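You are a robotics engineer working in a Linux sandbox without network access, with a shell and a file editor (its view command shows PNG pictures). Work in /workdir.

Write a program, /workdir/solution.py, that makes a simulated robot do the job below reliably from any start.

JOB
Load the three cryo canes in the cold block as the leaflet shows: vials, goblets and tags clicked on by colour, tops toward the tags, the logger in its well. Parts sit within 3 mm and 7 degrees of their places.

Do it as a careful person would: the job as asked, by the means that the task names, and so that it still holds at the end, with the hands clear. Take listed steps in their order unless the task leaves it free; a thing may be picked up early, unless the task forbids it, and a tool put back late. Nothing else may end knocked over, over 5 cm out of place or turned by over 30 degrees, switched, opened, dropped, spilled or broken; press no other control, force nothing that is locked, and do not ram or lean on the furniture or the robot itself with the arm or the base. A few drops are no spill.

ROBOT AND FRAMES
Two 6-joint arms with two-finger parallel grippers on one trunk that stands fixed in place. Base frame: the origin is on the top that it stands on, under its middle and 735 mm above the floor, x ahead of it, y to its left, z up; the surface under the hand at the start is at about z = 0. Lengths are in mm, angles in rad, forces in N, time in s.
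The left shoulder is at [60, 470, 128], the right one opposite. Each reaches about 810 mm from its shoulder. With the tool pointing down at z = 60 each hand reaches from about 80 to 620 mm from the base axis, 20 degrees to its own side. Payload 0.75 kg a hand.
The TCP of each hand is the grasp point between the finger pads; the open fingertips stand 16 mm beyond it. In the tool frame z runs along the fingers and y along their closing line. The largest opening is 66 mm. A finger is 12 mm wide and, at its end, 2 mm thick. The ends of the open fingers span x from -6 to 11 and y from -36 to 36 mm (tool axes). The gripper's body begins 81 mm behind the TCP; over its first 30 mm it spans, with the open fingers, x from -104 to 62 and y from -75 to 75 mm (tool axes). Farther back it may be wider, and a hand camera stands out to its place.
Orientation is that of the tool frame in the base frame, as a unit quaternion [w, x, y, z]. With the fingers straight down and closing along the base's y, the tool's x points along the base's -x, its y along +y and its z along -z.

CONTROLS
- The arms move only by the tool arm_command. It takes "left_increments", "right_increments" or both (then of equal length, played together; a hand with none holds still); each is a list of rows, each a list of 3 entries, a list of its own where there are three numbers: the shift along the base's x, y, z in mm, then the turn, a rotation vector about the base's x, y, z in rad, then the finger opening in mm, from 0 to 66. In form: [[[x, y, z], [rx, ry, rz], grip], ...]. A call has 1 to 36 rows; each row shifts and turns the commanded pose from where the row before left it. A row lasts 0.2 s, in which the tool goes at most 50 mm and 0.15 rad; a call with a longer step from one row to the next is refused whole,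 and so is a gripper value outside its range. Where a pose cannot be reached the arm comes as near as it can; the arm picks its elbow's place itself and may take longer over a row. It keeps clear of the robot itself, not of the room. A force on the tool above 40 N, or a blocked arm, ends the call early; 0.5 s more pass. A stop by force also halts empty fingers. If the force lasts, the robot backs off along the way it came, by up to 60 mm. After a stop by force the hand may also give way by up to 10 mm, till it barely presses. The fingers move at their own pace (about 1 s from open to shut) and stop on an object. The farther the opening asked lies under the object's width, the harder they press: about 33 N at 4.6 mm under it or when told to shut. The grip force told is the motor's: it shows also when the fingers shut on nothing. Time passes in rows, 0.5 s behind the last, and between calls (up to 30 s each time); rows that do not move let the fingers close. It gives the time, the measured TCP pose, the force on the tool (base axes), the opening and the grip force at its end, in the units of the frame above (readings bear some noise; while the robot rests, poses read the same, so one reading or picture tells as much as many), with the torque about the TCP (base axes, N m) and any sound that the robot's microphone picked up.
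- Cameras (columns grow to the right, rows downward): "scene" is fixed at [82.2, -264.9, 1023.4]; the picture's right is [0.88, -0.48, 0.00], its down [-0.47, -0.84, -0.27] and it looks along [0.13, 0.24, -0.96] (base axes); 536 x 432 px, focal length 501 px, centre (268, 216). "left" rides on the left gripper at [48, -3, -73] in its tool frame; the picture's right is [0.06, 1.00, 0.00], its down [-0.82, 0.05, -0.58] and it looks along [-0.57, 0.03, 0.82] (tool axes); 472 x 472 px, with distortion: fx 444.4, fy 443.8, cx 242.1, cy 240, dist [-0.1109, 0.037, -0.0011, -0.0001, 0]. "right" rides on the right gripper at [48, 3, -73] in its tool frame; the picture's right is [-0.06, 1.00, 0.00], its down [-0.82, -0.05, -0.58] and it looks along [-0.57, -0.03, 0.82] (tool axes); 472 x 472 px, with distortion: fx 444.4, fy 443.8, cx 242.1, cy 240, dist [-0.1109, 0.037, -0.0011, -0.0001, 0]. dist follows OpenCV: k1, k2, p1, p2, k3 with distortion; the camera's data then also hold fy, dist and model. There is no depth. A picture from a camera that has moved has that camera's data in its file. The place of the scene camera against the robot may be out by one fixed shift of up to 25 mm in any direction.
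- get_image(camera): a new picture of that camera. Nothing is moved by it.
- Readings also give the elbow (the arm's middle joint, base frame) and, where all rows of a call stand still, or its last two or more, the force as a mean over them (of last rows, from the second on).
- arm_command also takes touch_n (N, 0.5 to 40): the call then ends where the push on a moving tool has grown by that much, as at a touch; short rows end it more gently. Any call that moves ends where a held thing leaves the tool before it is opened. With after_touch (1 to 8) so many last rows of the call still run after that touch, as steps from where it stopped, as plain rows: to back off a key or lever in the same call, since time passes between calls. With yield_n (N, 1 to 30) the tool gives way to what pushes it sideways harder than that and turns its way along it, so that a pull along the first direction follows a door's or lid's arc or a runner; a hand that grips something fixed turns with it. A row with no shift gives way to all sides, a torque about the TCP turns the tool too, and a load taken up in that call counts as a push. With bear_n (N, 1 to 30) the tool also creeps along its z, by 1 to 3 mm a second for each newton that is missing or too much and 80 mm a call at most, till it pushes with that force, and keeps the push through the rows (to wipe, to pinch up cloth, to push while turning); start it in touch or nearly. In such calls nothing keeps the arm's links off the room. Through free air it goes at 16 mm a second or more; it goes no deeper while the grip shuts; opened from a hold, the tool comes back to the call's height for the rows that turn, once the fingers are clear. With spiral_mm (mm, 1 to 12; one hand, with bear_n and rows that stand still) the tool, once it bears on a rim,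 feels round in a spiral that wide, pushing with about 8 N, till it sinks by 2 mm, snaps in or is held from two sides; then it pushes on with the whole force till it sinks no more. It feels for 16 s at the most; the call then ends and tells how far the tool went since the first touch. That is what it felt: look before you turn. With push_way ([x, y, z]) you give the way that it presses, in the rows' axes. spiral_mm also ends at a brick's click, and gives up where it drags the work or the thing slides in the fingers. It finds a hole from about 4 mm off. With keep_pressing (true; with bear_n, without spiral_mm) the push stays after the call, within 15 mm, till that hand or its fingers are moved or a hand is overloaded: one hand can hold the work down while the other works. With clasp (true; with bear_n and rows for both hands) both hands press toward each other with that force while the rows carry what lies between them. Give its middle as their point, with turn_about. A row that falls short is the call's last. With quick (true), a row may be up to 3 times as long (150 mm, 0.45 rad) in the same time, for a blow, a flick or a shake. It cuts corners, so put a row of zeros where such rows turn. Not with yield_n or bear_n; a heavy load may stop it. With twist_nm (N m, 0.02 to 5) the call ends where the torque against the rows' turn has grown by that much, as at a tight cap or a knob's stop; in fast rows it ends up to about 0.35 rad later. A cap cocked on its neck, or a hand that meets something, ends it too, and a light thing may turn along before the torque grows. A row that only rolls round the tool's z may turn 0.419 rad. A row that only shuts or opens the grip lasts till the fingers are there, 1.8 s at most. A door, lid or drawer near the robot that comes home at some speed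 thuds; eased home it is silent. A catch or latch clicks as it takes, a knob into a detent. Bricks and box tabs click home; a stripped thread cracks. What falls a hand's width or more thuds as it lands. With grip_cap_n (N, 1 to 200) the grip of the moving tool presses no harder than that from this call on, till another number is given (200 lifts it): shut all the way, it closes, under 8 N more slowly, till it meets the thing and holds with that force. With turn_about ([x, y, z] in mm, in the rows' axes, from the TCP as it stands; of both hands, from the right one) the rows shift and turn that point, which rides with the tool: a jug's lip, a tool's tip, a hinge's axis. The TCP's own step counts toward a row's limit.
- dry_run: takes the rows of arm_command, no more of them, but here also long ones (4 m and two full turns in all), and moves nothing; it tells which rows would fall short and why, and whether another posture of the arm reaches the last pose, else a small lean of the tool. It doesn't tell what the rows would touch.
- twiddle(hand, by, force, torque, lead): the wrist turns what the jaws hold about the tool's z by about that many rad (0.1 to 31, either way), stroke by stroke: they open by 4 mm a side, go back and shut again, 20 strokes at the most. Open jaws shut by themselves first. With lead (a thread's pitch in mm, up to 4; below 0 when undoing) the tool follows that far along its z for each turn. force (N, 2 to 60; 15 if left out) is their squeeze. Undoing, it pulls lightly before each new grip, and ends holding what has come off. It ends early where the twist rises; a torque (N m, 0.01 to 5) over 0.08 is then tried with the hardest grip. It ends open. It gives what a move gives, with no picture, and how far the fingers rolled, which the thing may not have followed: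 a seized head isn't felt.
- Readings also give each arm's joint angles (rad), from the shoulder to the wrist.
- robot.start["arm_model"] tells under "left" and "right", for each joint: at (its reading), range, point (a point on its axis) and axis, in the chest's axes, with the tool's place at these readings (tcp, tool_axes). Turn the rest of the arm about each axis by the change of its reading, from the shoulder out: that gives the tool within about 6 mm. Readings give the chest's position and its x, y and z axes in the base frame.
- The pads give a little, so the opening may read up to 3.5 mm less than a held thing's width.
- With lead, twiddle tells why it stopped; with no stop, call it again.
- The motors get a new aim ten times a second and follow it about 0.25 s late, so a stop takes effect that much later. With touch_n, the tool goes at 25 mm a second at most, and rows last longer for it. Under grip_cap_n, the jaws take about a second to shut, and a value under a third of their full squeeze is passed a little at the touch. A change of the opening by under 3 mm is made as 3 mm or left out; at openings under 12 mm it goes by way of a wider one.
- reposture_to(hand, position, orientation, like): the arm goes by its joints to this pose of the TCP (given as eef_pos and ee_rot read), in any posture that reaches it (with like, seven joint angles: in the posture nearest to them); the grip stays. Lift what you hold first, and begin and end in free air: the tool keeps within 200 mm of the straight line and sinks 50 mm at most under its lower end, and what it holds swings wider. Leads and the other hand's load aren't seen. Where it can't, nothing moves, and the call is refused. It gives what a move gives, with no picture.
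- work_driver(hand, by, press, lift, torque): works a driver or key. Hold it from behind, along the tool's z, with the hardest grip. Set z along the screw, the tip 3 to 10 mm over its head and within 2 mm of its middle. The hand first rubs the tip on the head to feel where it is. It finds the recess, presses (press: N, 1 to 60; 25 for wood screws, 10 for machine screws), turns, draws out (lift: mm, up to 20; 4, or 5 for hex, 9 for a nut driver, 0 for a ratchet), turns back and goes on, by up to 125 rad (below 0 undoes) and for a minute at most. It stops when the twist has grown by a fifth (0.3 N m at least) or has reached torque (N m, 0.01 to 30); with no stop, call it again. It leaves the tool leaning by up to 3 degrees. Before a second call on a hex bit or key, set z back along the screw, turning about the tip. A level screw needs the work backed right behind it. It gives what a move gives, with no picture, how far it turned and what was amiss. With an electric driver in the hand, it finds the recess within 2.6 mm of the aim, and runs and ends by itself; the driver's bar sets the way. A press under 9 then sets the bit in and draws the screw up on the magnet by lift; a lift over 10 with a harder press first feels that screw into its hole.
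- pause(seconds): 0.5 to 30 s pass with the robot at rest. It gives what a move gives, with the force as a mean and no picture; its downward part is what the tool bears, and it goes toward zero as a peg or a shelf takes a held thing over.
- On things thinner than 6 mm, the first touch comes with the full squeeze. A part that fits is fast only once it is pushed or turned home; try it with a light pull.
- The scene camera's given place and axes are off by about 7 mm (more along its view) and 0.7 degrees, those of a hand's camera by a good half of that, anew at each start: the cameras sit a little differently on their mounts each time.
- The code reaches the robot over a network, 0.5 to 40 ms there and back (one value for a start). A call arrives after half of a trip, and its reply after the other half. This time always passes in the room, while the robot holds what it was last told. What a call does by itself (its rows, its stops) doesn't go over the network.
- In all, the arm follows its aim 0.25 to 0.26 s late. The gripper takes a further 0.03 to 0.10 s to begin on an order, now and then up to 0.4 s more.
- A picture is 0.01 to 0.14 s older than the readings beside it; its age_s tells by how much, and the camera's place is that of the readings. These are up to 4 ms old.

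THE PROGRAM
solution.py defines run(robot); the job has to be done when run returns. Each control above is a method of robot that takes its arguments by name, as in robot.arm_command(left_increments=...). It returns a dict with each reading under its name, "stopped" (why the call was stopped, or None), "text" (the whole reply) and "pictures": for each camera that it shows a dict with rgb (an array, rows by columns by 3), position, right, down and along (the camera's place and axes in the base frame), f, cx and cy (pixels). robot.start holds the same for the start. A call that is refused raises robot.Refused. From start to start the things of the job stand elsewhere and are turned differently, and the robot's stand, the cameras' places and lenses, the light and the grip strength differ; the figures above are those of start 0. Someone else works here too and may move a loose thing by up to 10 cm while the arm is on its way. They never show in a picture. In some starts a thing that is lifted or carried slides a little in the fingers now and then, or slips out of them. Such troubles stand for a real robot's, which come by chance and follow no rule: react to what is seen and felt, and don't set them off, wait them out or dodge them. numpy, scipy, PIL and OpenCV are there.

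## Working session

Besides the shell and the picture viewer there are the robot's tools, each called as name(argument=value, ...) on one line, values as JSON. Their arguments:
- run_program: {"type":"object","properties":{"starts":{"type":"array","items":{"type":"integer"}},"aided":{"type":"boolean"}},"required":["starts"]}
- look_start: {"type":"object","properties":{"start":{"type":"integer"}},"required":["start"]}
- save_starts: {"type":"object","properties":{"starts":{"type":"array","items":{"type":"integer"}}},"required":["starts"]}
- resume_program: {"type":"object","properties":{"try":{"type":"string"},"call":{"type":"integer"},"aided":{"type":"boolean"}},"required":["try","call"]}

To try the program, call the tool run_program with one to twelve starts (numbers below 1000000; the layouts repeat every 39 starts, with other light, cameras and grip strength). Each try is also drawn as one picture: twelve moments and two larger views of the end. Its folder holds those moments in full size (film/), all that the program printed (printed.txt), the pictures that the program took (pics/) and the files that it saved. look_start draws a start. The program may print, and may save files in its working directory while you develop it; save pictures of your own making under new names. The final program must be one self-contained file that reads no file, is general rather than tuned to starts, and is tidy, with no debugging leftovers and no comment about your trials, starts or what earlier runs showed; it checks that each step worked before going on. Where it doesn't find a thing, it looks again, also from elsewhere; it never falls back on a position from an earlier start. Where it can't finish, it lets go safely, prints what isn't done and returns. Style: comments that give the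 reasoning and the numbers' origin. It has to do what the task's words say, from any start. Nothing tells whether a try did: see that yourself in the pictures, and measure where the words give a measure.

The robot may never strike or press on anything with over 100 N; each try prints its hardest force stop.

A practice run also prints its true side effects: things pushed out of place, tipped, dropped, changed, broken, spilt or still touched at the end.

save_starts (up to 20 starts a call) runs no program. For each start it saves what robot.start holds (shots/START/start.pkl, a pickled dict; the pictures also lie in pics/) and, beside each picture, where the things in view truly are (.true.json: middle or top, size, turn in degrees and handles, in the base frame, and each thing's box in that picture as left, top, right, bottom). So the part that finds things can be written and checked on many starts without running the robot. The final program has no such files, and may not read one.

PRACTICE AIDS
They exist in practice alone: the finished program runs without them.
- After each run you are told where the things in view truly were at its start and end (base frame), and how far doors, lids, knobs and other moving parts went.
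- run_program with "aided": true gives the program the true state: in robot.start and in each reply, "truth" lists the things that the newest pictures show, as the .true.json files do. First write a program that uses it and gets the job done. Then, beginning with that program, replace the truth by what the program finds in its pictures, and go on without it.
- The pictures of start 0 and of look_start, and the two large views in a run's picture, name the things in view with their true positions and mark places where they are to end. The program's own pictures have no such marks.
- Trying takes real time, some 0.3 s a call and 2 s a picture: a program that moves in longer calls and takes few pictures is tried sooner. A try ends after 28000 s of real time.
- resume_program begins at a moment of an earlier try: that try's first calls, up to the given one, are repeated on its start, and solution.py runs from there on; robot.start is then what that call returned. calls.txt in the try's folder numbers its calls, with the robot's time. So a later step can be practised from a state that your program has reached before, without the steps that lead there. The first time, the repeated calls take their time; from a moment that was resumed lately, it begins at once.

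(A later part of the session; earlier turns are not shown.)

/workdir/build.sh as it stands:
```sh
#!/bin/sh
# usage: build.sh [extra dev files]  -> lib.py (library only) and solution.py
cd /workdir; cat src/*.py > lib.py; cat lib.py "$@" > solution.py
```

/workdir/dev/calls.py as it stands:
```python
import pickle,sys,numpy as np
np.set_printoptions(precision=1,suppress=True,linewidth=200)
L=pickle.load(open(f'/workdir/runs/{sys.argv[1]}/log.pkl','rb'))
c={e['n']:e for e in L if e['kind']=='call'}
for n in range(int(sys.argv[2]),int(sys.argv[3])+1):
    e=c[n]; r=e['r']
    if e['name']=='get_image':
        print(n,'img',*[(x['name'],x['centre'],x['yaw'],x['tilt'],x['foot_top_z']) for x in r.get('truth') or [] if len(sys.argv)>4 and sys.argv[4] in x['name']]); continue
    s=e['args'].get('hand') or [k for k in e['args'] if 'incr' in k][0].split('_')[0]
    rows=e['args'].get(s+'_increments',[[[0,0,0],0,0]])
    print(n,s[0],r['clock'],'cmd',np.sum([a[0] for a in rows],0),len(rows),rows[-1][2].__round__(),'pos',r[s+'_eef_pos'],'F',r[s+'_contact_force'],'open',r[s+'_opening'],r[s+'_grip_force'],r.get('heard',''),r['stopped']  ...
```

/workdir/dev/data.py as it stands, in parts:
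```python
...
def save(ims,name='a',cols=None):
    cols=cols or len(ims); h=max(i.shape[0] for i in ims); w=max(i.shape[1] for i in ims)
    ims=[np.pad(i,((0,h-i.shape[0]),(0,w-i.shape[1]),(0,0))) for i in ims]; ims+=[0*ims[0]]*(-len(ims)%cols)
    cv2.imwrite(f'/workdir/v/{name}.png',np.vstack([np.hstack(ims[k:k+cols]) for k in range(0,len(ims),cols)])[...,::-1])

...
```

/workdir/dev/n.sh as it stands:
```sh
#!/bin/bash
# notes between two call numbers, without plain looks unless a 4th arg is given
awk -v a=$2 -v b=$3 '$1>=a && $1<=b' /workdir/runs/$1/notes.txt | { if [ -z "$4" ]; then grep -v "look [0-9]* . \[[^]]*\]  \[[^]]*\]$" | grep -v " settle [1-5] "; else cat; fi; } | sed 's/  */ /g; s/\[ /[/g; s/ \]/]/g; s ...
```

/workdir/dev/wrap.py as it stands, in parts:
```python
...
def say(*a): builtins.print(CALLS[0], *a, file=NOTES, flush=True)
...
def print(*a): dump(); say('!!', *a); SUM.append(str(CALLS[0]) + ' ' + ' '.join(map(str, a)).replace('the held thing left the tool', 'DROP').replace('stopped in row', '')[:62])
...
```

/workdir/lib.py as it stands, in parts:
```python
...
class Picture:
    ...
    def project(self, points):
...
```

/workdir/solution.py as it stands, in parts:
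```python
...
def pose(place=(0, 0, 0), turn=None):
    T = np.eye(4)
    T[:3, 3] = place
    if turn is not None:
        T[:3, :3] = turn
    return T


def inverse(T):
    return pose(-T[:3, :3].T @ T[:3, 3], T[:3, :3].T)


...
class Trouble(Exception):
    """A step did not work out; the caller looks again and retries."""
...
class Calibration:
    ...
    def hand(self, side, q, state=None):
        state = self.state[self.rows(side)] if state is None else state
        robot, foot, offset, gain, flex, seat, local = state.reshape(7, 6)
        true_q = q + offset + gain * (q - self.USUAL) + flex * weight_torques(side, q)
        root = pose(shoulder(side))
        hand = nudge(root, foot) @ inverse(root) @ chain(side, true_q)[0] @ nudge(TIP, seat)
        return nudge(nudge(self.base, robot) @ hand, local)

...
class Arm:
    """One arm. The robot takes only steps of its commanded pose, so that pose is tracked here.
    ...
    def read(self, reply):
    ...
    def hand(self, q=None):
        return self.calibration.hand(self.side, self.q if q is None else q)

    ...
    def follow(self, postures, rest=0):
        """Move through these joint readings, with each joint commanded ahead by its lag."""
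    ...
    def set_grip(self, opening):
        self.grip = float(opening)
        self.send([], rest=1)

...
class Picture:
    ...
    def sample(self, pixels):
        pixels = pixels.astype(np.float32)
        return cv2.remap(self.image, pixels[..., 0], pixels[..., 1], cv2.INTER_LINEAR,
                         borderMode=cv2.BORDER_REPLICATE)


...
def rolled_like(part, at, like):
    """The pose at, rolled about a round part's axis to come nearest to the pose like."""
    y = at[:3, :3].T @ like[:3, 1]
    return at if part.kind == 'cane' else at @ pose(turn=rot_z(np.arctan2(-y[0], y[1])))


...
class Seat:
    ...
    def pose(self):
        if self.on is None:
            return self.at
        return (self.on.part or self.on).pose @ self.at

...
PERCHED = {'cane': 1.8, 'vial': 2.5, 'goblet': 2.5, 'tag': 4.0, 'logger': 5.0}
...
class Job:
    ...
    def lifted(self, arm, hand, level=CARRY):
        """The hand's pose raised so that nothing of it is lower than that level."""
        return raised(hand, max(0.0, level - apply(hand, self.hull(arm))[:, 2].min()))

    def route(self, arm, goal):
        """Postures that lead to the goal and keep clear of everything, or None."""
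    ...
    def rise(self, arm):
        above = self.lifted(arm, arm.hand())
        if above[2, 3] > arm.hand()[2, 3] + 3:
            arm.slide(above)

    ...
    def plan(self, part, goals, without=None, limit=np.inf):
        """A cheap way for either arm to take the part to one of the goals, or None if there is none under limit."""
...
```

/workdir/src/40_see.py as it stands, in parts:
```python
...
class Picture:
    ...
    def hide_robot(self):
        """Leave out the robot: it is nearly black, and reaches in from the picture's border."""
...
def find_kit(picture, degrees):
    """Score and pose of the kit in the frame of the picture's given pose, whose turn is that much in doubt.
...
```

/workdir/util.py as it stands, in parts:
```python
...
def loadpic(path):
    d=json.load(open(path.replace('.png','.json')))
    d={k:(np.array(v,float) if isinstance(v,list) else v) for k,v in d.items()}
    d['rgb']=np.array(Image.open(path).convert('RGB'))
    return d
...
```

```bash
cd /workdir && cat > dev/inject.py <<'E'

# ---- test only: made-up mishaps
import os, random
RNG = random.Random()
MODE = {}
_init = Job.__init__
def init(self, robot):
    _init(self, robot)
    RNG.seed(str(robot.start['left_eef_pos']) + str(robot.start['right_eef_pos']))
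    tubes = [s for s in self.seats if s.kind in ('vial', 'goblet')]
    on = [s for s in self.seats if s.on]
    for s in RNG.sample(on, NOPRESS): MODE[str(s)] = 'nopress'
    for s in RNG.sample(tubes[:10], ONSTOP) + RNG.sample(tubes[10:], min(1, ONSTOP)): MODE[str(s)] = 'onstop'
    groups = [self.seats[:3], tubes[:10], tubes[:10], tubes[10:], self.seats[15:18], self.seats[18:], tubes[:10], self.seats[15:18]]
    for g in RNG.sample(groups, DROPS): MODE[str(RNG.choice(g))] = 'drop'
    say('MODE', MODE)
Job.__init__ = init
_insert = Job.insert
def insert(self, plan, seat):
    mode = MODE.pop(str(seat), None); arm = plan.arm
    if mode: say('INJECT', mode, seat)
    if mode == 'drop':
        goal = self.lifted(arm, rolled_like(plan.part, seat.pose, plan.end) @ inverse(arm.hold))
        self.rise(arm); postures = self.route(arm, goal)
        arm.follow(postures[:max(1, int(len(postures) * RNG.random() ** 0.7 + 0.5))])
        say('   dropping at', (arm.hand() @ arm.hold)[:3, 3])
        arm.set_grip(arm.width + 8); arm.set_grip(0)
        raise Trouble('DROP injected')
    if not mode: return _insert(self, plan, seat)
    at, perched, home = seat.at, PERCHED[seat.kind], Arm.press_home
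    if mode == 'onstop':
        seat.at = pose((RNG.choice((-1, 1)) * 3.6, 0, 1.5)) @ at; PERCHED[seat.kind] = 9
    else: Arm.press_home = lambda *a: None
    try: return _insert(self, plan, seat)
    finally: seat.at, PERCHED[seat.kind], Arm.press_home = at, perched, home
Job.insert = insert
E
echo "NOPRESS, ONSTOP, DROPS = 3, 2, 0" > dev/cfg.py; ./build.sh dev/wrap.py dev/cfg.py dev/inject.py && python -c "import ast;ast.parse(open('solution.py').read())"
```

```text
(no output)
```

run_program(starts=[4,7,17,66], aided=true)

```text
start 4: the program ran to its end; ended at 1440 s after 1133 calls; force stops 1, the hardest at 41 N; side effects: none; picture: runs/018_start4/film.png
truly, at the start (base frame, mm): red cane middle [325.0, -225.0, 22.0], turned 180.0 degrees; blue cane middle [325.0, -265.0, 22.0], turned 180.0 degrees; green cane middle [325.0, -185.0, 22.0], turned 180.0 degrees; temperature logger middle [438.0, -103.0, 31.0], turned -2.0 degrees; red vial middle [230.0, 235.0, 14.0], turned -90.0 degrees; red vial middle [272.0, 315.0, 14.0], turned 90.0 degrees; red vial middle [314.0, 235.0, 14.0], turned -90.0 degrees; red vial middle [352.0, 369.0, 14.0], turned 68.0 degrees; red vial middle [393.0, 393.0, 14.0], turned -106.0 degrees; blue vial middle [216.0, 382.0, 14.0], turned -115.0 degrees; blue vial middle [272.0, 235.0, 14.0], turned -90.0 degrees; blue vial middle [296.0, 383.0, 14.0], turned 170.0 degrees; blue vial middle [356.0, 235.0, 14.0], turned 90.0 degrees; blue vial middle [516.0, 226.0, 6.0], turned 36.0 degrees; straw goblet middle [201.0, -346.0, 14.0], turned -170.0 degrees; straw goblet middle [374.0, -368.0, 13.0], turned 88.0 degrees
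truly, at the end (base frame, mm): red cane middle [205.0, 21.0, 36.0], turned -90.0 degrees; blue cane middle [242.0, 19.0, 36.0], turned -90.0 degrees; green cane middle [276.0, 17.0, 38.0], turned -91.0 degrees; temperature logger middle [309.0, -106.0, 53.0], turned -1.0 degrees; red vial middle [205.0, 119.0, 38.0], turned -90.0 degrees; red vial middle [205.0, 13.0, 38.0], turned -90.0 degrees; red vial middle [205.0, 66.0, 38.0], turned -90.0 degrees; red vial middle [205.0, -40.0, 38.0], turned -90.0 degrees; red vial middle [205.0, -93.0, 38.0], turned -90.0 degrees; blue vial middle [242.0, 11.0, 38.0], turned -90.0 degrees; blue vial middle [242.0, 117.0, 38.0], turned -90.0 degrees; blue vial middle [242.0, -42.0, 38.0], turned -90.0 degrees; blue vial middle [242.0, 64.0, 38.0], turned -90.0 degrees; blue vial middle [516.0, 226.0, 6.0], turned 36.0 degrees; straw goblet middle [201.0, -346.0, 14.0], turned -170.0 degrees; straw goblet middle [277.0, 77.0, 39.0], turned -90.0 degrees
real 1452 cpu 113 calls 1133 ['217 red vial no. 3 tamped True', '490 blue vial no. 5: the right arm  15 (right hand): the arm was b', '496 blue vial no. 5: the right arm  4 (right hand): the arm was bl', '502 blue vial no. 5: the right arm  4 (right hand): the arm was bl', '508 blue vial no. 5: the right arm  4 (right hand): the arm was bl', '514 blue vial no. 5: the right arm  4 (right hand): the arm was bl', '520 blue vial no. 5: the right arm  4 (right hand): the arm was bl', '526 blue vial no. 5: the right arm  4 (right hand): the arm was bl']

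start 7: the program ran to its end; ended at 1258 s after 1275 calls; force stops 0; side effects: none; picture: runs/018_start7/film.png
truly, at the start (base frame, mm): red cane middle [325.0, -325.0, 22.0], turned 180.0 degrees; blue cane middle [325.0, -365.0, 22.0], turned 180.0 degrees; green cane middle [325.0, -285.0, 22.0], turned 180.0 degrees; temperature logger middle [412.0, -165.0, 31.0], turned -152.0 degrees; red vial middle [208.0, 137.0, 14.0], turned -16.0 degrees; red vial middle [288.0, 292.0, 14.0], turned 154.0 degrees; red vial middle [314.0, 135.0, 14.0], turned -90.0 degrees; red vial middle [351.0, 275.0, 14.0], turned -15.0 degrees; red vial middle [459.0, 265.0, 14.0], turned -133.0 degrees; blue vial middle [158.0, 330.0, 6.0], turned 60.0 degrees; blue vial middle [272.0, 135.0, 14.0], turned -90.0 degrees; blue vial middle [314.0, 215.0, 14.0], turned -90.0 degrees; blue vial middle [356.0, 135.0, 14.0], turned 90.0 degrees; blue vial middle [472.0, 166.0, 14.0], turned 34.0 degrees; straw goblet middle [249.0, -457.0, 14.0], turned 90.0 degrees; straw goblet middle [397.0, -415.0, 14.0], turned 180.0 degrees
truly, at the end (base frame, mm): red cane middle [205.0, -79.0, 36.0], turned -90.0 degrees; blue cane middle [241.0, -79.0, 36.0], turned -90.0 degrees; green cane middle [276.0, -79.0, 36.0], turned -90.0 degrees; temperature logger middle [308.0, -204.0, 53.0], turned -153.0 degrees; red vial middle [204.0, -193.0, 38.0], turned -90.0 degrees; red vial middle [204.0, -140.0, 38.0], turned -90.0 degrees; red vial middle [205.0, 19.0, 38.0], turned -90.0 degrees; red vial middle [205.0, -34.0, 38.0], turned -90.0 degrees; red vial middle [205.0, -87.0, 38.0], turned -90.0 degrees; blue vial middle [241.0, -193.0, 38.0], turned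 -90.0 degrees; blue vial middle [241.0, 19.0, 38.0], turned -90.0 degrees; blue vial middle [241.0, -87.0, 38.0], turned -90.0 degrees; blue vial middle [241.0, -34.0, 38.0], turned -90.0 degrees; blue vial middle [241.0, -140.0, 38.0], turned -90.0 degrees; straw goblet middle [276.0, -147.0, 38.0], turned -90.0 degrees; straw goblet middle [277.0, -19.0, 38.0], turned -90.0 degrees
real 1384 cpu 187 calls 1275 ['29 red cane: the right arm  1 (right hand): DROP; the commanded p', '158 red vial no. 1 tamped True', '290 red vial no. 5: it is not in its place', '473 blue vial no. 4: it did not click', '1039 green goblet no. 1: it did not click', '1088 green goblet no. 1 tamped True', '1137 green goblet no. 2 tamped True', '1175 red tag tamped True']

start 17: the program ran to its end; ended at 1024 s after 734 calls; force stops 3, the hardest at 40 N; side effects: none; picture: runs/018_start17/film.png
truly, at the start (base frame, mm): red cane middle [325.0, -175.0, 22.0], turned 180.0 degrees; blue cane middle [325.0, -215.0, 22.0], turned 180.0 degrees; green cane middle [325.0, -135.0, 22.0], turned 180.0 degrees; temperature logger middle [438.0, -48.0, 31.0], turned 108.0 degrees; red vial middle [230.0, 285.0, 14.0], turned -90.0 degrees; red vial middle [272.0, 365.0, 14.0], turned 90.0 degrees; red vial middle [314.0, 285.0, 14.0], turned -90.0 degrees; red vial middle [331.0, 446.0, 14.0], turned -68.0 degrees; red vial middle [443.0, 368.0, 14.0], turned 90.0 degrees; blue vial middle [175.0, 326.0, 14.0], turned -128.0 degrees; blue vial middle [272.0, 285.0, 14.0], turned -90.0 degrees; blue vial middle [314.0, 365.0, 14.0], turned -90.0 degrees; blue vial middle [356.0, 285.0, 14.0], turned 90.0 degrees; blue vial middle [471.0, 301.0, 14.0], turned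 179.0 degrees; straw goblet middle [299.0, -321.0, 6.0], turned 3.0 degrees; straw goblet middle [459.0, -305.0, 14.0], turned -30.0 degrees
truly, at the end (base frame, mm): red cane middle [205.0, 69.0, 36.0], turned -90.0 degrees; blue cane middle [241.0, 71.0, 36.0], turned -90.0 degrees; green cane middle [277.0, 69.0, 36.0], turned -90.0 degrees; temperature logger middle [308.0, -55.0, 53.0], turned -32.0 degrees; red vial middle [205.0, 167.0, 38.0], turned -90.0 degrees; red vial middle [205.0, 61.0, 38.0], turned -90.0 degrees; red vial middle [205.0, 114.0, 38.0], turned -90.0 degrees; red vial middle [205.0, -45.0, 38.0], turned -90.0 degrees; red vial middle [205.0, 8.0, 38.0], turned -90.0 degrees; blue vial middle [241.0, 63.0, 38.0], turned -90.0 degrees; blue vial middle [241.0, 169.0, 38.0], turned -90.0 degrees; blue vial middle [241.0, 10.0, 38.0], turned -90.0 degrees; blue vial middle [241.0, 116.0, 38.0], turned -90.0 degrees; blue vial middle [241.0, -43.0, 38.0], turned -90.0 degrees; straw goblet middle [277.0, 1.0, 38.0], turned -91.0 degrees; straw goblet middle [277.0, 129.0, 38.0], turned -90.0 degrees
real 1071 cpu 133 calls 734 ['153 red vial no. 1 tamped True', '406 blue vial no. 4 tamped True', '541 green goblet no. 2: it did not click', '619 red tag tamped True']

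start 66: the program ran to its end; ended at 1335 s after 931 calls; force stops 0; side effects: none; picture: runs/018_start66/film.png
truly, at the start (base frame, mm): red cane middle [325.0, -425.0, 22.0], turned 180.0 degrees; blue cane middle [325.0, -465.0, 22.0], turned 180.0 degrees; green cane middle [325.0, -385.0, 22.0], turned 180.0 degrees; temperature logger middle [387.0, -319.0, 31.0], turned 76.0 degrees; red vial middle [230.0, 35.0, 14.0], turned -90.0 degrees; red vial middle [274.0, 197.0, 14.0], turned 61.0 degrees; red vial middle [314.0, 35.0, 14.0], turned -90.0 degrees; red vial middle [372.0, 150.0, 14.0], turned -72.0 degrees; red vial middle [429.0, 150.0, 14.0], turned -2.0 degrees; blue vial middle [151.0, 146.0, 11.0], turned 150.0 degrees; blue vial middle [272.0, 35.0, 14.0], turned -90.0 degrees; blue vial middle [314.0, 115.0, 14.0], turned -90.0 degrees; blue vial middle [356.0, 35.0, 14.0], turned 90.0 degrees; blue vial middle [438.0, 60.0, 14.0], turned -15.0 degrees; straw goblet middle [218.0, -545.0, 14.0], turned 49.0 degrees; straw goblet middle [425.0, -537.0, 14.0], turned 166.0 degrees
truly, at the end (base frame, mm): red cane middle [204.0, -182.0, 36.0], turned -90.0 degrees; blue cane middle [240.0, -182.0, 36.0], turned -90.0 degrees; green cane middle [276.0, -182.0, 36.0], turned -90.0 degrees; temperature logger middle [307.0, -306.0, 53.0], turned 96.0 degrees; red vial middle [204.0, -84.0, 38.0], turned -90.0 degrees; red vial middle [204.0, -243.0, 38.0], turned -90.0 degrees; red vial middle [204.0, -137.0, 38.0], turned -90.0 degrees; red vial middle [204.0, -190.0, 38.0], turned -90.0 degrees; red vial middle [204.0, -296.0, 38.0], turned -90.0 degrees; blue vial middle [240.0, -190.0, 38.0], turned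 -90.0 degrees; blue vial middle [240.0, -84.0, 38.0], turned -90.0 degrees; blue vial middle [240.0, -296.0, 38.0], turned -90.0 degrees; blue vial middle [240.0, -137.0, 38.0], turned -90.0 degrees; blue vial middle [240.0, -243.0, 38.0], turned -90.0 degrees; straw goblet middle [276.0, -122.0, 38.0], turned -90.0 degrees; straw goblet middle [276.0, -250.0, 38.0], turned -90.0 degrees
real 1424 cpu 172 calls 931 ['169 red vial no. 1 tamped True', '463 blue vial no. 3: it has slid in the fingers', '530 blue vial no. 4: the left arm fell short', '543 blue vial no. 4: it is no longer where it was', '585 blue vial no. 4 tamped True', '719 green goblet no. 1: it did not click', '765 green goblet no. 1 tamped True', '859 green tag: it could not be made out']
```

```bash
cd /workdir && W=200 dev/n.sh 018_start4 455 520 all | grep -v sighting | head -50; grep -c "" runs/018_start4/notes.txt; grep '!!' runs/018_start4/notes.txt | cut -c1-130 | awk '{k=$0; sub(/^[0-9]+/,"",k); if(k!=p) print; p=k}'
```

```text
457 look 96 r [94. -365. 197.] [-0.9 -0.3 0.6] +green tag[153. -355. 8.]
460 look 97 r [329. -406. 195.] [0.8 -0.4 0.4] -green goblet[210. -344. 14.]
464 look 98 r [183. -297. 195.] [-0.5 0.5 -1.5] +green goblet[201. -346. 14.] -green tag[153. -355. 8.]
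467 look 99 r [568. -371. 196.] [0.4 0.2 0.6]
471 look 100 r [83. -310. 197.] [-0.6 -0.2 0.6]
475 look 101 r [252. -361. 196.] [0.4 -0.2 0.1]
479 look 102 r [68. -418. 196.] [-0.1 0.1 -0.1]
483 look 103 r [94. -545. 196.] [0.1 0.3 -0.]
486 look 104 r [350. -523. 196.] UNLOCATED [0. -0.1 -0.1]
489 STOPPED stopped in row 15 (right hand): the arm was blocked (upper arm on something outside)
490 !! blue vial no. 5: the right arm stopped in row 15 (right hand): the arm was blocked (upper arm on something outside)
495 STOPPED stopped in row 4 (right hand): the arm was blocked (upper arm on something outside)
496 !! blue vial no. 5: the right arm stopped in row 4 (right hand): the arm was blocked (upper arm on something outside)
501 STOPPED stopped in row 4 (right hand): the arm was blocked (upper arm on something outside)
502 !! blue vial no. 5: the right arm stopped in row 4 (right hand): the arm was blocked (upper arm on something outside)
507 STOPPED stopped in row 4 (right hand): the arm was blocked (upper arm on something outside)
508 !! blue vial no. 5: the right arm stopped in row 4 (right hand): the arm was blocked (upper arm on something outside)
513 STOPPED stopped in row 4 (right hand): the arm was blocked (upper arm on something outside)
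514 !! blue vial no. 5: the right arm stopped in row 4 (right hand): the arm was blocked (upper arm on something outside)
519 STOPPED stopped in row 4 (right hand): the arm was blocked (upper arm on something outside)
520 !! blue vial no. 5: the right arm stopped in row 4 (right hand): the arm was blocked (upper arm on something outside)
457
217 !! red vial no. 3 tamped True
490 !! blue vial no. 5: the right arm stopped in row 15 (right hand): the arm was blocked (upper arm on something outside); the co
496 !! blue vial no. 5: the right arm stopped in row 4 (right hand): the arm was blocked (upper arm on something outside); the com
621 !! green goblet no. 1: the right arm fell short
686 !! green goblet no. 1: it did not click
905 !! green cane: it lies otherwise than it seemed
931 !! green cane: it is no longer where it was
935 !! green cane: it is not in its place
942 !! green cane: it lies otherwise than it seemed
958 !! green cane: it is no longer where it was
962 !! green cane: it is not in its place
978 !! green cane: it could not be made out
1055 !! red tag tamped True
1087 !! blue tag tamped True
1133 !! Not done: the green cane is not in its place.
1133 !! Not done: the blue vial no. 5 is not in its place.
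1133 !! Not done: the green goblet no. 1 lies in its place, but was not heard to click.
1133 !! Not done: the green goblet no. 2 is not in its place.
1133 !! Not done: the green tag is not in its place.
```

View /workdir/runs/018_start4/film.png

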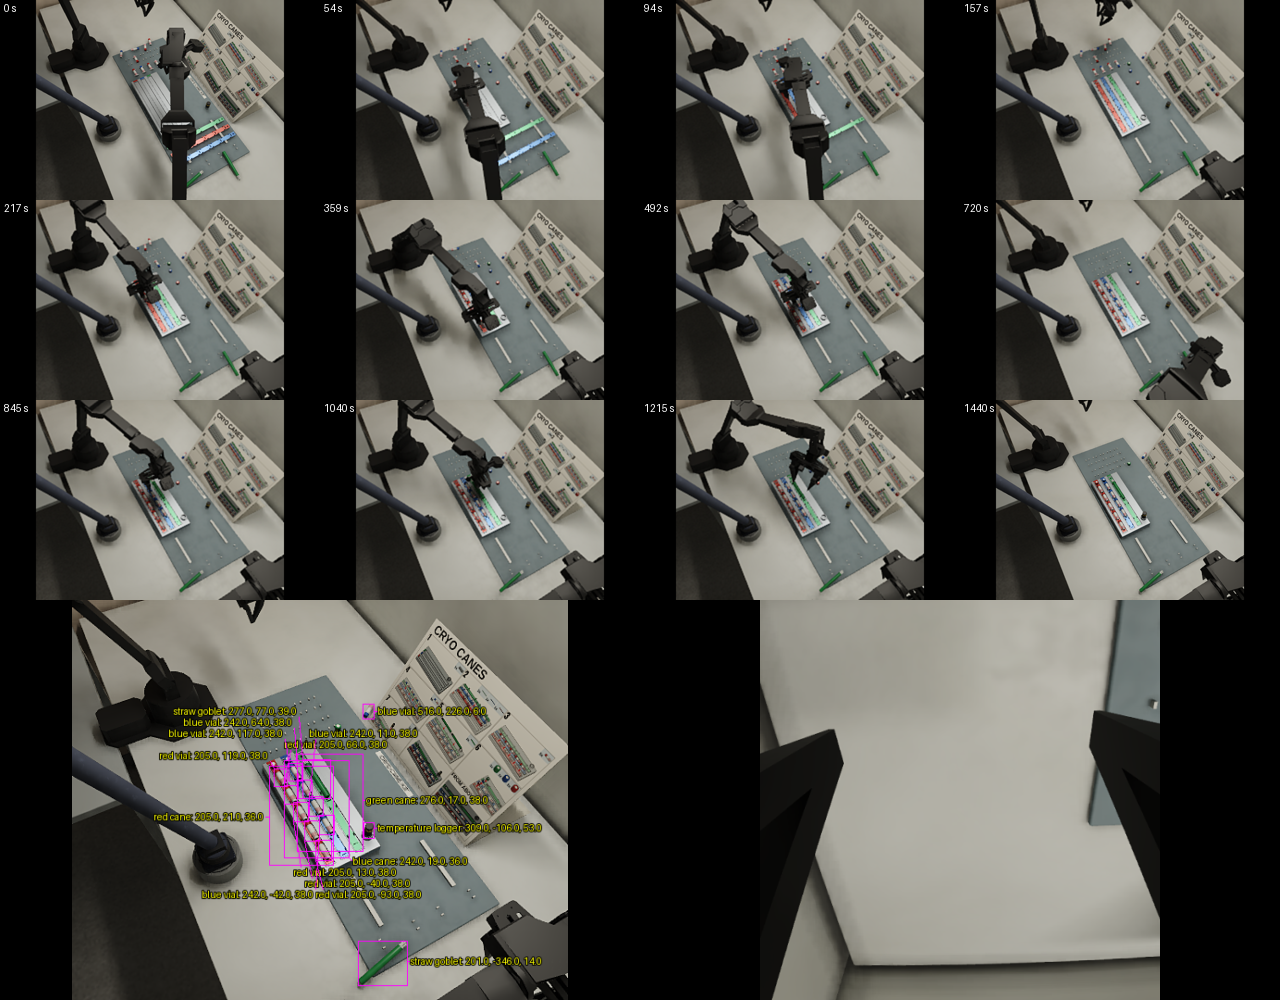

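```bash
cd /workdir && W=200 dev/n.sh 018_start4 555 720 all | grep -v "sighting" | head -70; python dev/calls.py 018_start4 486 490; head -1 runs/018_start4/notes.txt; grep MODE runs/018_start4/notes.txt
```

```text
555 STOPPED stopped in row 4 (right hand): the arm was blocked (upper arm on something outside)
556 !! blue vial no. 5: the right arm stopped in row 4 (right hand): the arm was blocked (upper arm on something outside)
590 == green goblet no. 1 [277. 79.] right from [374. -368. 13.] cost 1.3 direct [2.8 0. 0.4] 26 lean [1, 7] t 709 1.0
593 look 105 r [376. -348. 64.] [0.9 0. 0.2]
597 look 106 r [373. -369. 28.] UNLOCATED [-0.1 -0. -0.]
605 look 107 r [276. 79. 66.] [-0.4 -0.4 -0.1] hold 0.96 [-0.2 -0.1 -3.6] [-81.8 -0.1 8.2] [-0.5 -1.7 1.]
607 look 108 r [276. 80. 50.] [-0.4 0.4 0.7] hold 0.9 [-0.3 -0.1 -3.4] [-81.9 -0.1 8.1] [0.1 -2.1 0.1]
612 settle 5 0.3 [-0. 0.2 0.8]
613 look 109 r [277. 79. 47.] [0.3 -0.2 -0.6] hold 0.94 [-0.9 0.1 -3.6] [-80.9 -0.3 9.1] [0.5 -1.8 0.7]
617 press 8.0 calls 3 F [5.5 17.3 12.9] moved [-0.6 -0. -2.8] at [276.2 79.2 36.8]
618 heard snap
618 press 34.0 calls 1 F [-1.3 0.7 13.9] clicked moved [-0.1 -0.1 -0.1] at [276.1 79.1 36.7]
621 !! green goblet no. 1: the right arm fell short
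625 == green goblet no. 1 [277. 79.] left from [276. 79. 37.] cost 1.1 direct [-2.8 0. -0.] 26 lean [1, 0] t 758 0.2
630 look 110 l [271. 85. 62.] [-0.3 0.3 0.1]
634 look 111 l [274. 79. 48.] [0.6 -1.1 0.3]
638 settle 3 0.8 [0.7 0.2 1.1]
642 settle 3 2.3 [0.3 -0.5 -1.4]
647 look 112 l [273. 78. 64.] UNLOCATED [-0. 0. -0.] hold 0.79 [1. 0.4 -2.5] [89.1 -0.8 -0.4] [-0.4 -0.6 1.5]
649 look 113 l [274. 78. 46.] UNLOCATED [-0. 0. -0.] hold 0.58 [-0.1 0.2 -2.3] [87.9 -0.2 2.] [-0.3 0.1 1.9]
654 settle 5 0.9 [-0.5 0.4 0.2]
655 look 114 l [276. 80. 48.] UNLOCATED [-0. 0. -0.] hold 0.77 [-0.5 0.3 -2.4] [88.4 -0.4 1.6] [-0.1 0.8 2.]
657 press 8.0 calls 1 F [1.8 -2.6 14.2] moved [0. -0. -0.3] at [277.1 78.9 36.4]
661 press 34.0 calls 4 F [-0.5 3.9 33.] moved [-0. -0.5 -2.3] at [277. 78.5 34.1]
667 look 115 l [275. 80. 62.] [0.1 0.6 -0.3]
669 look 116 l [274. 79. 62.] [-0.3 0.4 0.2]
672 settle 1 0.6 [-0.1 -0.3 -2.6]
673 press 8.0 calls 0 F [-1.9 3.5 9.8] moved [0. 0. 0.] at None
676 press 34.0 calls 3 F [-1.8 1.9 33.1] moved [0.2 0.3 0.1] at None
680 settle 2 0.8 [0.6 0.5 -0.2]
681 press 8.0 calls 0 F [0.6 0.7 7.6] moved [0. 0. 0.] at None
684 press 34.0 calls 3 F [1.4 -1.1 37.9] moved [0.3 0.1 0.1] at None
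686 !! green goblet no. 1: it did not click
689 == green goblet no. 1 [276. 79.] left from [276. 79. 38.] cost 0.1 direct [-2.8 0. -0.] 26 lean [0, 0] t 839 0.1
691 look 117 l [271. 83. 61.] [-0.1 -0.7 -0.7]
695 look 118 l [275. 79. 50.] [-0.1 -0.2 0.5]
698 settle 2 1.0 [0.6 0.7 1.]
700 settle 1 0.9 [-0.6 0.7 0.]
705 look 119 l [274. 79. 66.] UNLOCATED [0. 0. -0.] hold 0.63 [-0.3 0.4 -2.4] [88.6 -1.1 -0.9] [-0. -1.3 0.7]
707 look 120 l [275. 79. 47.] UNLOCATED [0. 0. -0.] hold 0.75 [-0.9 0.3 0.] [88.6 -0.7 -1.2] [0. -0. 3.5]
712 settle 5 0.7 [0.4 -0.6 -0.7]
713 look 121 l [276. 79. 49.] UNLOCATED [0. 0. -0.] hold 0.75 [-1.5 0.3 -0.2] [88.8 -0.6 -1.] [0.2 0.2 2.7]
714 settle 1 0.5 [-0.3 -0.1 -1.7]
715 press 8.0 calls 0 F [1.1 -1.2 7.6] moved [0. 0. 0.] at [276.3 78.8 36.9]
719 press 34.0 calls 4 F [3.3 -4.8 36.5] moved [0.9 1.3 -5.4] at [277.3 80.1 31.5]
486 img
0 MODE {'blue tag': 'nopress', 'blue vial no. 5': 'nopress', 'blue vial no. 4': 'nopress', 'red vial no. 5': 'onstop', 'red vial no. 3': 'onstop', 'green goblet no. 2': 'onstop'}
0 MODE {'blue tag': 'nopress', 'blue vial no. 5': 'nopress', 'blue vial no. 4': 'nopress', 'red vial no. 5': 'onstop', 'red vial no. 3': 'onstop', 'green goblet no. 2': 'onstop'}Traceback (most recent call last):
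  File "/workdir/dev/calls.py", line 11, in <module>
    print(n,s[0],r['clock'],'cmd',np.sum([a[0] for a in rows],0),len(rows),rows[-1][2].__round__(),'pos',r[s+'_eef_pos'],'F',r[s+'_contact_force'],'open',r[s+'_opening'],r[s+'_grip_force'],r.get('heard',''),r['stopped'] or '')
                 ~^^^^^^^^^
KeyError: 'clock'
```

```bash
cd /workdir && python - <<'E'
import pickle,numpy as np
np.set_printoptions(precision=2,suppress=True,linewidth=200)
L=pickle.load(open('runs/018_start4/log.pkl','rb'))
c={e['n']:e for e in L if e['kind']=='call'}
for n in (485,487,488,489,490,495,619,620,621):
    e=c[n]; r=e['r']
    print(n,e['name'],r.get('right_eef_pos'),r.get('right_joint angles'),r.get('right_elbow'),r.get('right_contact_force'),[l for l in r['text'].split('\n') if ':' not in l or len(l)>90][:2])
    if n in (489,620): print(np.sum([a[0] for a in e['args']['right_increments']],0),len(e['args']['right_increments']))
for e in L:
    if e['kind']=='sent' and 617<=e['n']<=622: print(e['n'],e['command'],e['q'])
E
grep look runs/018_start4/notes.txt | awk '$1>330 && $1<490' | sed 's/  */ /g' | cut -c1-60 | awk '{printf "%s %s %s %s %s %s %s; ", $1,$3,$4,$5,$6,$7,$8}'; echo; ls shots | wc -l; python - <<'E'
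import json,glob,collections
names=collections.Counter()
for f in glob.glob('/workdir/shots/*/pics/*scene*.true.json'):
    d=json.load(open(f)); d=d if isinstance(d,list) else d.get('things',d)
    for x in d: names[x['name']]+=1
print(names)
E
```

```text
485 arm_command [360.9, -526.6, 205.9] [-0.187, 0.086, 0.0, 1.592, 0.002, 1.861, 0.007] [142.9, -486.0, 422.0] [-7.9, 2.6, -4.0] []
487 dry_run None None None None ['every row is in reach']
488 dry_run None None None None ['every row is in reach']
489 arm_command [67.0, -370.1, 203.6] [0.812, -0.792, 0.0, 2.347, 0.339, 1.841, 0.983] [-58.2, -595.0, 380.9] [2.1, -5.2, -2.5] ['the right upper arm leant on something, up to 118 N', 'stopped in row 15 (right hand): the arm was blocked (upper arm on something outside); the commanded pose is now the measured one']
[-353.68  122.96    0.74] 17
490 reposture_to [67.1, -370.3, 203.6] [0.812, -0.792, 0.0, 2.347, 0.337, 1.843, 0.983] [-58.2, -595.0, 380.9] [1.3, 1.7, 2.8] ['the right upper arm leant on something, up to 8 N']
495 arm_command [61.1, -376.4, 202.2] [0.813, -0.792, 0.0, 2.36, 0.34, 1.876, 0.979] [-58.2, -595.0, 380.9] [7.2, 3.4, 0.6] ['the right upper arm leant on something, up to 46 N', 'stopped in row 4 (right hand): the arm was blocked (upper arm on something outside); the commanded pose is now the measured one']
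619 arm_command [270.7, 89.0, 49.9] [1.194, 0.824, 0.0, 0.888, 0.052, 1.229, -0.38] [156.1, -227.8, 287.9] [5.9, 19.3, 11.6] []
620 arm_command [272.7, 88.8, 51.1] [1.192, 0.824, 0.0, 0.887, 0.047, 1.229, -0.38] [156.1, -227.8, 287.9] [-1.3, -5.3, -0.8] ["right hand out of reach, approached as far as the arm can: row 1 (row 1: the arm can't take that pose from this posture; short by 0.0 mm and 0.052 rad)"]
[0 0 0] 1
621 reposture_to [272.6, 88.8, 51.0] [1.192, 0.824, 0.0, 0.887, 0.047, 1.229, -0.38] [156.1, -227.8, 287.9] [-2.3, -7.1, 2.3] []
617 [ 1.19  0.83  0.89  0.05  1.24 -0.38] [ 1.19  0.82  0.89  0.06  1.22 -0.38]
618 [ 1.19  0.85  0.91  0.04  1.25 -0.38] [ 1.19  0.82  0.89  0.05  1.23 -0.38]
619 [ 1.19  0.83  0.89  0.05  1.24 -0.38] [ 1.19  0.82  0.89  0.05  1.23 -0.38]
622 [ 1.19  0.82  0.89  0.05  1.23 -0.38] [ 1.19  0.82  0.89  0.05  1.23 -0.38]
338 69 l [242. 63. 63.] [-0.1; 343 70 l [220. 397. 65.] [; 349 71 l [216. 383. 28.] [-0.3; 357 72 l [243. 13. 65.] [; 359 73 l [242. 12. 46.] [; 360 74 l [242. 12. 46.] [; 370 75 l [241. 13. 63.] [; 375 76 l [281. 383. 64.] [-0.4; 382 77 l [297. 384. 28.] [; 389 78 l [243. -41. 67.] [-0.1; 391 79 l [243. -41. 47.] [-0.; 394 80 l [241. -42. 45.] [; 401 81 l [243. -42. 64.] [; 405 82 l [ 74. 411. 187.]; 408 83 l [476. 300. 171.] [-1.; 412 84 l [114. 481. 189.] UNLOCATED; 415 85 l [567. 375. 186.] [-0.6; 417 86 l [ 43. 188. 187.]; 419 87 l [461. 162. 151.] [-0.7; 423 88 l [ 34. 382. 188.]; 426 89 l [395. 84. 151.] [-0.2; 432 90 l [138. 465. 173.] UNLOCATED; 435 91 l [360. 538. 187.] UNLOCATED; 440 92 r [211. -43. 179.] [; 446 93 l [ 16. 544. 188.]; 451 94 r [ 21. -215. 194.]; 453 95 r [ 448. -239. 155.]; 457 96 r [ 94. -365. 197.]; 460 97 r [ 329. -406. 195.]; 464 98 r [ 183. -297. 195.]; 467 99 r [ 568. -371. 196.]; 471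 100 r [ 83. -310. 197.]; 475 101 r [ 252. -361. 196.]; 479 102 r [ 68. -418. 196.]; 483 103 r [ 94. -545. 196.]; 486 104 r [ 350. -523. 196.]; 
40
Counter({'red vial': 199, 'blue vial': 199, 'straw goblet': 75, 'red cane': 40, 'blue cane': 40, 'green cane': 40, 'temperature logger': 40, 'red tag': 7})
```

```bash
cd /workdir && cat dev/data.py | head -50; ls shots/4 shots/4/pics; python - <<'E'
import json
for s in range(39):
    d=json.load(open(f'/workdir/shots/{s}/pics/000_scene.json'))
    print(s,[round(x) for x in d['position']],end='; ')
E
```

```text
import sys, glob, pickle, os; sys.path.insert(0,'/workdir')
from util import loadpic, mont
from lib import *
np.set_printoptions(precision=2,suppress=True,linewidth=200)
def looks(run):
    """(file, look entry, truth) for every hand look of a run"""
    L=pickle.load(open(f'/workdir/runs/{run}/log.pkl','rb')); out=[]; last=None
    files=sorted((f for f in glob.glob(f'/workdir/runs/{run}/pics/*.png') if not os.path.basename(f).startswith('000')),key=lambda f:int(os.path.basename(f).split('_')[0])); k=-1
    for e in L:
        if e['kind']=='call' and e['name']=='get_image': last=e; k+=1
        if e['kind']=='look' and k<len(files): out.append((files[k],e,last['r'].get('truth')))
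    return out
def picture(f,e):
    p=Picture(loadpic(f)); p.hide_robot(); p.pose=e['pose'].copy(); p.rgb=loadpic(f)['rgb']; return p
def rect(p,centre,yaw,half,s,z):
    a=np.arange(-half[0],half[0],1/s); b=np.arange(half[1],-half[1],-1/s)
    X=np.stack(np.broadcast_arrays(a[None],b[:,None],0),-1)@rot_z(yaw).T+[centre[0],centre[1],z]
    uv=p.project(X).astype(np.float32); im=cv2.remap(p.rgb,uv[...,0],uv[...,1],cv2.INTER_CUBIC)
    for t in range(-int(half[0])//5*5,int(half[0]),5):
        u=int((t+half[0])*s); cv2.line(im,(u,0),(u,10 if t%10==0 else 5),(255,255,0),1)
        if t%10==0: cv2.putText(im,str(t),(u-10,22),0,.35,(255,255,0),1)
    return im

RUNS=['009_start1','009_start12']+['010_start%d'%i for i in (0,2,3,5,8,11,14,16,21,23,27,34)]
def shift_of(run):
    for f,e,t in looks(run):
        for x in t or []:
            if x['name']=='red cane': return x['centre'][1]+225
def true_part(x,dy):
    c=np.array(x['centre'])-[0,dy,0]; w=x['name'].split(); kind=w[-1]; yaw=np.radians(x['yaw'])
    colour={'logger':'yellow','goblet':'green'}.get(kind,w[0])
    if (kind,colour) not in STOCK: return None
    if kind=='cane': return Part(kind,colour,pose(c-[0,0,6],rot_z(yaw+np.pi)))
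    if kind in('tag','logger'): return Part(kind,colour,pose(c))
    return Part(kind,colour,pose(c+[0,0,.4],rot_z(yaw+np.pi)@rot_y(np.pi/2)))
def overlay(p,parts,centre,half,s=4,bodies=None):
    """zoomed crop round a pixel with the parts' visible edges"""
    x0,y0=int(centre[0]-half[0]),int(centre[1]-half[1])
    M=np.array([[s,0,-x0*s+(s-1)/2],[0,s,-y0*s+(s-1)/2]],float)
    im=cv2.warpAffine(p.rgb,M,(2*half[0]*s,2*half[1]*s),flags=cv2.INTER_CUBIC)
    im=(255*(im/255.)**.7).astype(np.uint8)
    for q in parts:
        o=Outline.of(p,(bodies or [KIT])+[q] if q not in (bodies or []) else bodies,[q],0)
        if o:
            for v in p.project(o.points)@M[:,:2].T+M[:,2]: cv2.circle(im,(int(round(v[0])),int(round(v[1]))),1,(255,255,0),-1)
    return im
def save(ims,name='a',cols=None):
    cols=cols or len(ims); h=max(i.shape[0] for i in ims); w=max(i.shape[1] for i in ims)
    ims=[np.pad(i,((0,h-i.shape[0]),(0,w-i.shape[1]),(0,0))) for i in ims]; ims+=[0*ims[0]]*(-len(ims)%cols)
    cv2.imwrite(f'/workdir/v/{name}.png',np.vstack([np.hstack(ims[k:k+cols]) for k in range(0,len(ims),cols)])[...,::-1])
shots/4:
pics
start.pkl

shots/4/pics:
000_left.json
000_left.png
000_left.true.json
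000_right.json
000_right.png
000_right.true.json
000_scene.json
000_scene.png
000_scene.true.json
0 [82, -265, 1023]; 1 [35, -48, 1048]; 2 [-124, -226, 1412]; 3 [-315, 550, 703]; 4 [2, -447, 913]; 5 [-78, -71, 1069]; 6 [-22, 144, 1068]; 7 [-248, 546, 614]; 8 [-201, 433, 799]; 9 [-144, -505, 858]; 10 [-192, 536, 1205]; 11 [-234, -510, 1150]; 12 [-14, 300, 924]; 13 [-41, -72, 1014]; 14 [101, 738, 402]; 15 [-67, -81, 1084]; 16 [-92, 207, 1055]; 17 [-85, 61, 1044]; 18 [-99, 61, 1089]; 19 [-205, 528, 703]; 20 [-95, 8, 1375]; 21 [-148, -165, 1425]; 22 [-95, -461, 953]; 23 [-199, 439, 853]; 24 [-59, -513, 906]; 25 [-205, -460, 844]; 26 [-266, 480, 694]; 27 [59, -248, 1065]; 28 [-30, 116, 1094]; 29 [49, -154, 1063]; 30 [-102, -511, 846]; 31 [10, 546, 842]; 32 [58, 841, 492]; 33 [-353, 501, 454]; 34 [-65, 68, 1027]; 35 [-159, -465, 878]; 36 [-216, -496, 679]; 37 [-105, -478, 889]; 38 [-111, 1, 1004]; 
```

```bash
cd /workdir/dev && cat > t50.py <<'E'
from data import *
DY={**{s:50 for s in (16,17,21,22,28)},23:-50,**{s:-100 for s in (0,2,7,8,10,13,14,15,19,20,33)},12:-200,27:-200}
ims=[]
for s in map(int,sys.argv[1:]):
    f=f'/workdir/shots/{s}/pics/000_scene.png'; im=loadpic(f)['rgb'].copy(); p=Picture(loadpic(f))
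    im=(255*(im/255.)**.8).astype(np.uint8)
    for y in (-700,-600,600,700):
        P=np.array([[x,y,0] for x in range(-200,801,20)],float); P=P[(P-p.pose[:3,3])@p.pose[:3,2]>100]
        for v in p.project(P): cv2.circle(im,(int(v[0]),int(v[1])),1,(255,0,0) if abs(y)==600 else (255,255,0),-1)
    for x in (-100,700):
        P=np.array([[x,y,0] for y in range(-900,901,20)],float); P=P[(P-p.pose[:3,3])@p.pose[:3,2]>100]
        for v in p.project(P): cv2.circle(im,(int(v[0]),int(v[1])),1,(0,255,255),-1)
    im=cv2.resize(im,(400,322),interpolation=cv2.INTER_AREA); cv2.putText(im,f'{s} dy{DY.get(s,0)}',(4,16),0,.55,(255,0,255),2); ims.append(im)
save(ims,cols=3)
E
python t50.py 2 3 7 10 14 20 21 32 33
```

```text
(no output)
```

View /workdir/v/a.png

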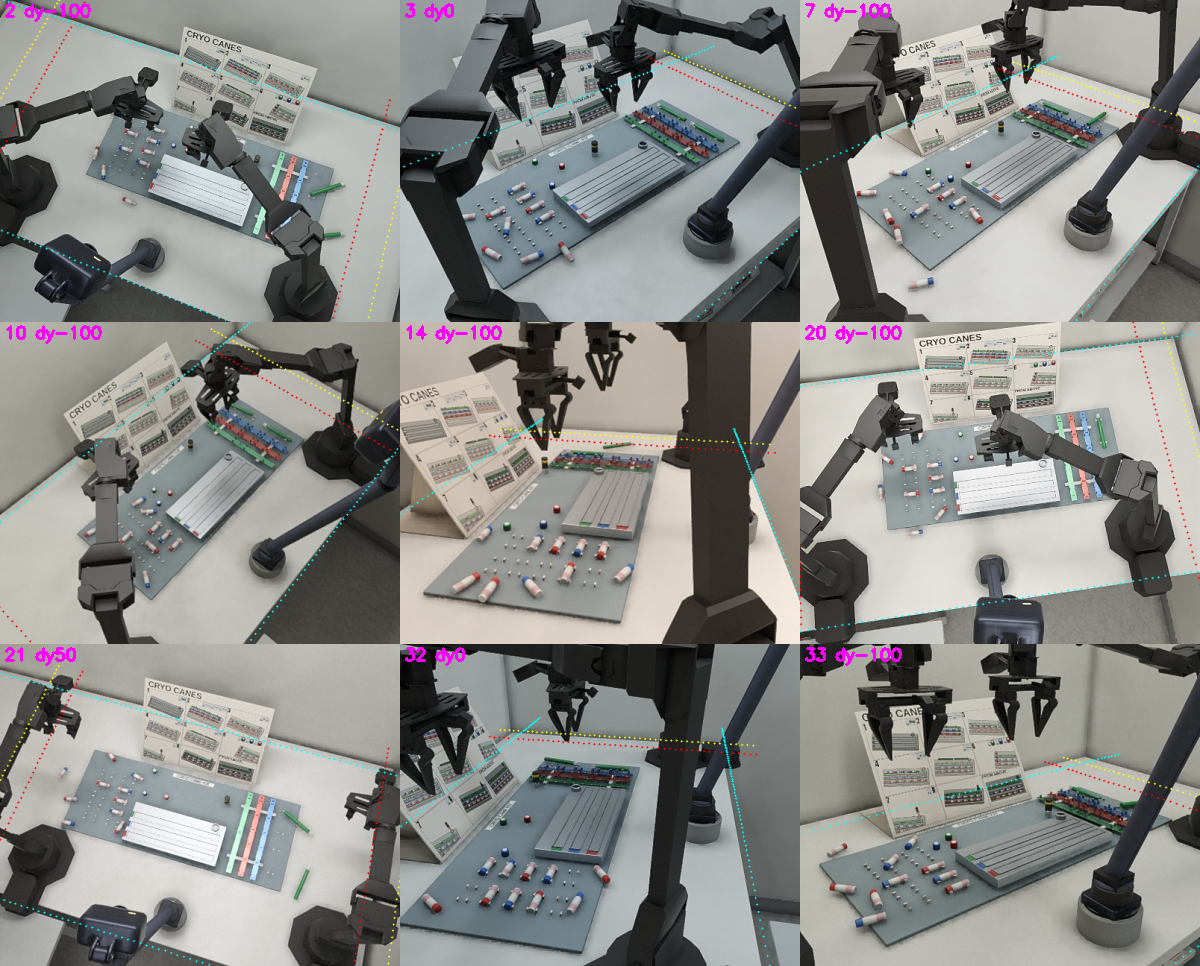

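```bash
cd /workdir/dev && export OMP_NUM_THREADS=1 OPENBLAS_NUM_THREADS=1 && cat > t51.py <<'E'
from data import *
ims=[]
for s in map(int,sys.argv[1:]):
    f=f'/workdir/shots/{s}/pics/000_scene.png'; p=Picture(loadpic(f)); p.hide_robot(); rgb=loadpic(f)['rgb']
    score,kit=find_kit(p,0.6)
    ys=np.arange(800,-800,-2.7); xs=np.arange(800,-200,-2.7)
    X=np.stack(np.broadcast_arrays(xs[:,None],ys[None],0),-1)
    uv=p.project(X).astype(np.float32); im=cv2.remap(rgb,uv[...,0],uv[...,1],cv2.INTER_CUBIC)
    px=lambda x,y:(int((800-y)/2.7),int((800-x)/2.7))
    for y in (-700,-600,600,700,230,-195):
        for x in range(-200,801,25): cv2.circle(im,px(x,y),1,(255,0,0),-1)
    for x in (-100,496,700):
        for y in range(-800,801,25): cv2.circle(im,px(x,y),1,(0,255,255),-1)
    cv2.putText(im,f'{s} {kit[:2,3].round()}',(4,16),0,.55,(255,0,255),2); ims.append(im)
save(ims,cols=2)
E
python t51.py 2 21 4 12 20 11; grep -n "def find_kit" -A42 ../src/40_see.py | head -60
```

```text
279:def find_kit(picture, degrees):
280-    """Score and pose of the kit in the frame of the picture's given pose, whose turn is that much in doubt.
281-
282-    The three canes on their rails are long stripes of red, blue and green. A view from above is
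283-    searched for these at every turn, and the best places are tried with the edges of the whole kit.
284-    """
285-    cell, origin = 4.0, np.array([-200.0, -900.0])
286-    xs, ys = np.meshgrid(origin[0] + cell * np.arange(275), origin[1] + cell * np.arange(450), indexing='ij')
287-    pixels = picture.project(np.stack([xs, ys, np.full(xs.shape, RAIL_TOP + 3)], -1))
288-    logs = np.log(picture.sample(pixels) + 15) * picture.shows(pixels)[..., None]
289-    layers = {colour: np.clip(logs[..., c] - np.delete(logs, c, -1).max(-1), 0, 0.3).astype(np.float32)
290-              for colour, c in (('red', 0), ('green', 1), ('blue', 2))}
291-    middle = np.array([RACK_X, RACK['red'], 0])
292-    offsets = cell * np.stack(np.meshgrid(*[np.arange(-48, 49)] * 2, indexing='ij'), -1)
293-    places = []
294-    for yaw in np.radians(np.arange(-180, 180, 3)):
295-        local = offsets @ rot_z(yaw)[:2, :2]
296-        score = 0
297-        for colour, layer in layers.items():
298-            aside = np.abs(local[..., 1] + middle[1] - RACK[colour])
299-            stripe = (np.abs(local[..., 0]) < 145) & (aside < 10)
300-            around = (np.abs(local[..., 0]) < 175) & (aside < 28) & ~stripe
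301-            kernel = (stripe / stripe.sum() - around / around.sum()).astype(np.float32)
302-            score = score + np.sqrt(np.maximum(cv2.filter2D(layer, -1, kernel), 0))
303-        place = origin + cell * np.array(np.unravel_index(score.argmax(), score.shape))
304-        places.append((score.max(), pose(np.r_[place, 0], rot_z(yaw)) @ pose(-middle)))
305-    given, bodies, tries = picture.pose, [KIT, LEAFLET] + racked_canes(), []
306-    for _, kit in sorted(places, key=lambda p: -p[0])[:4]:
307-        picture.pose = inverse(kit) @ given
308-        # The kit lies flat on the table; what is in doubt is its place and turn, seen from the camera.
309-        swing = np.r_[np.cross([0, 0, 1], picture.pose[:3, 3] - middle), 0, 0, 1] * np.radians(2)
310-        doubt = spread(12, degrees) + np.outer(swing, swing)
311-        score = Match(picture, bodies, [KIT] + bodies[2:], {picture: doubt}).score
312-        found = given @ inverse(picture.pose)
313-        level = pose(np.r_[apply(found, middle)[:2], 0], rot_z(np.arctan2(found[1, 0], found[0, 0])))
314-        tries.append((score, level @ pose(-middle)))
315-    return max(tries, key=lambda t: t[0])
316-
```

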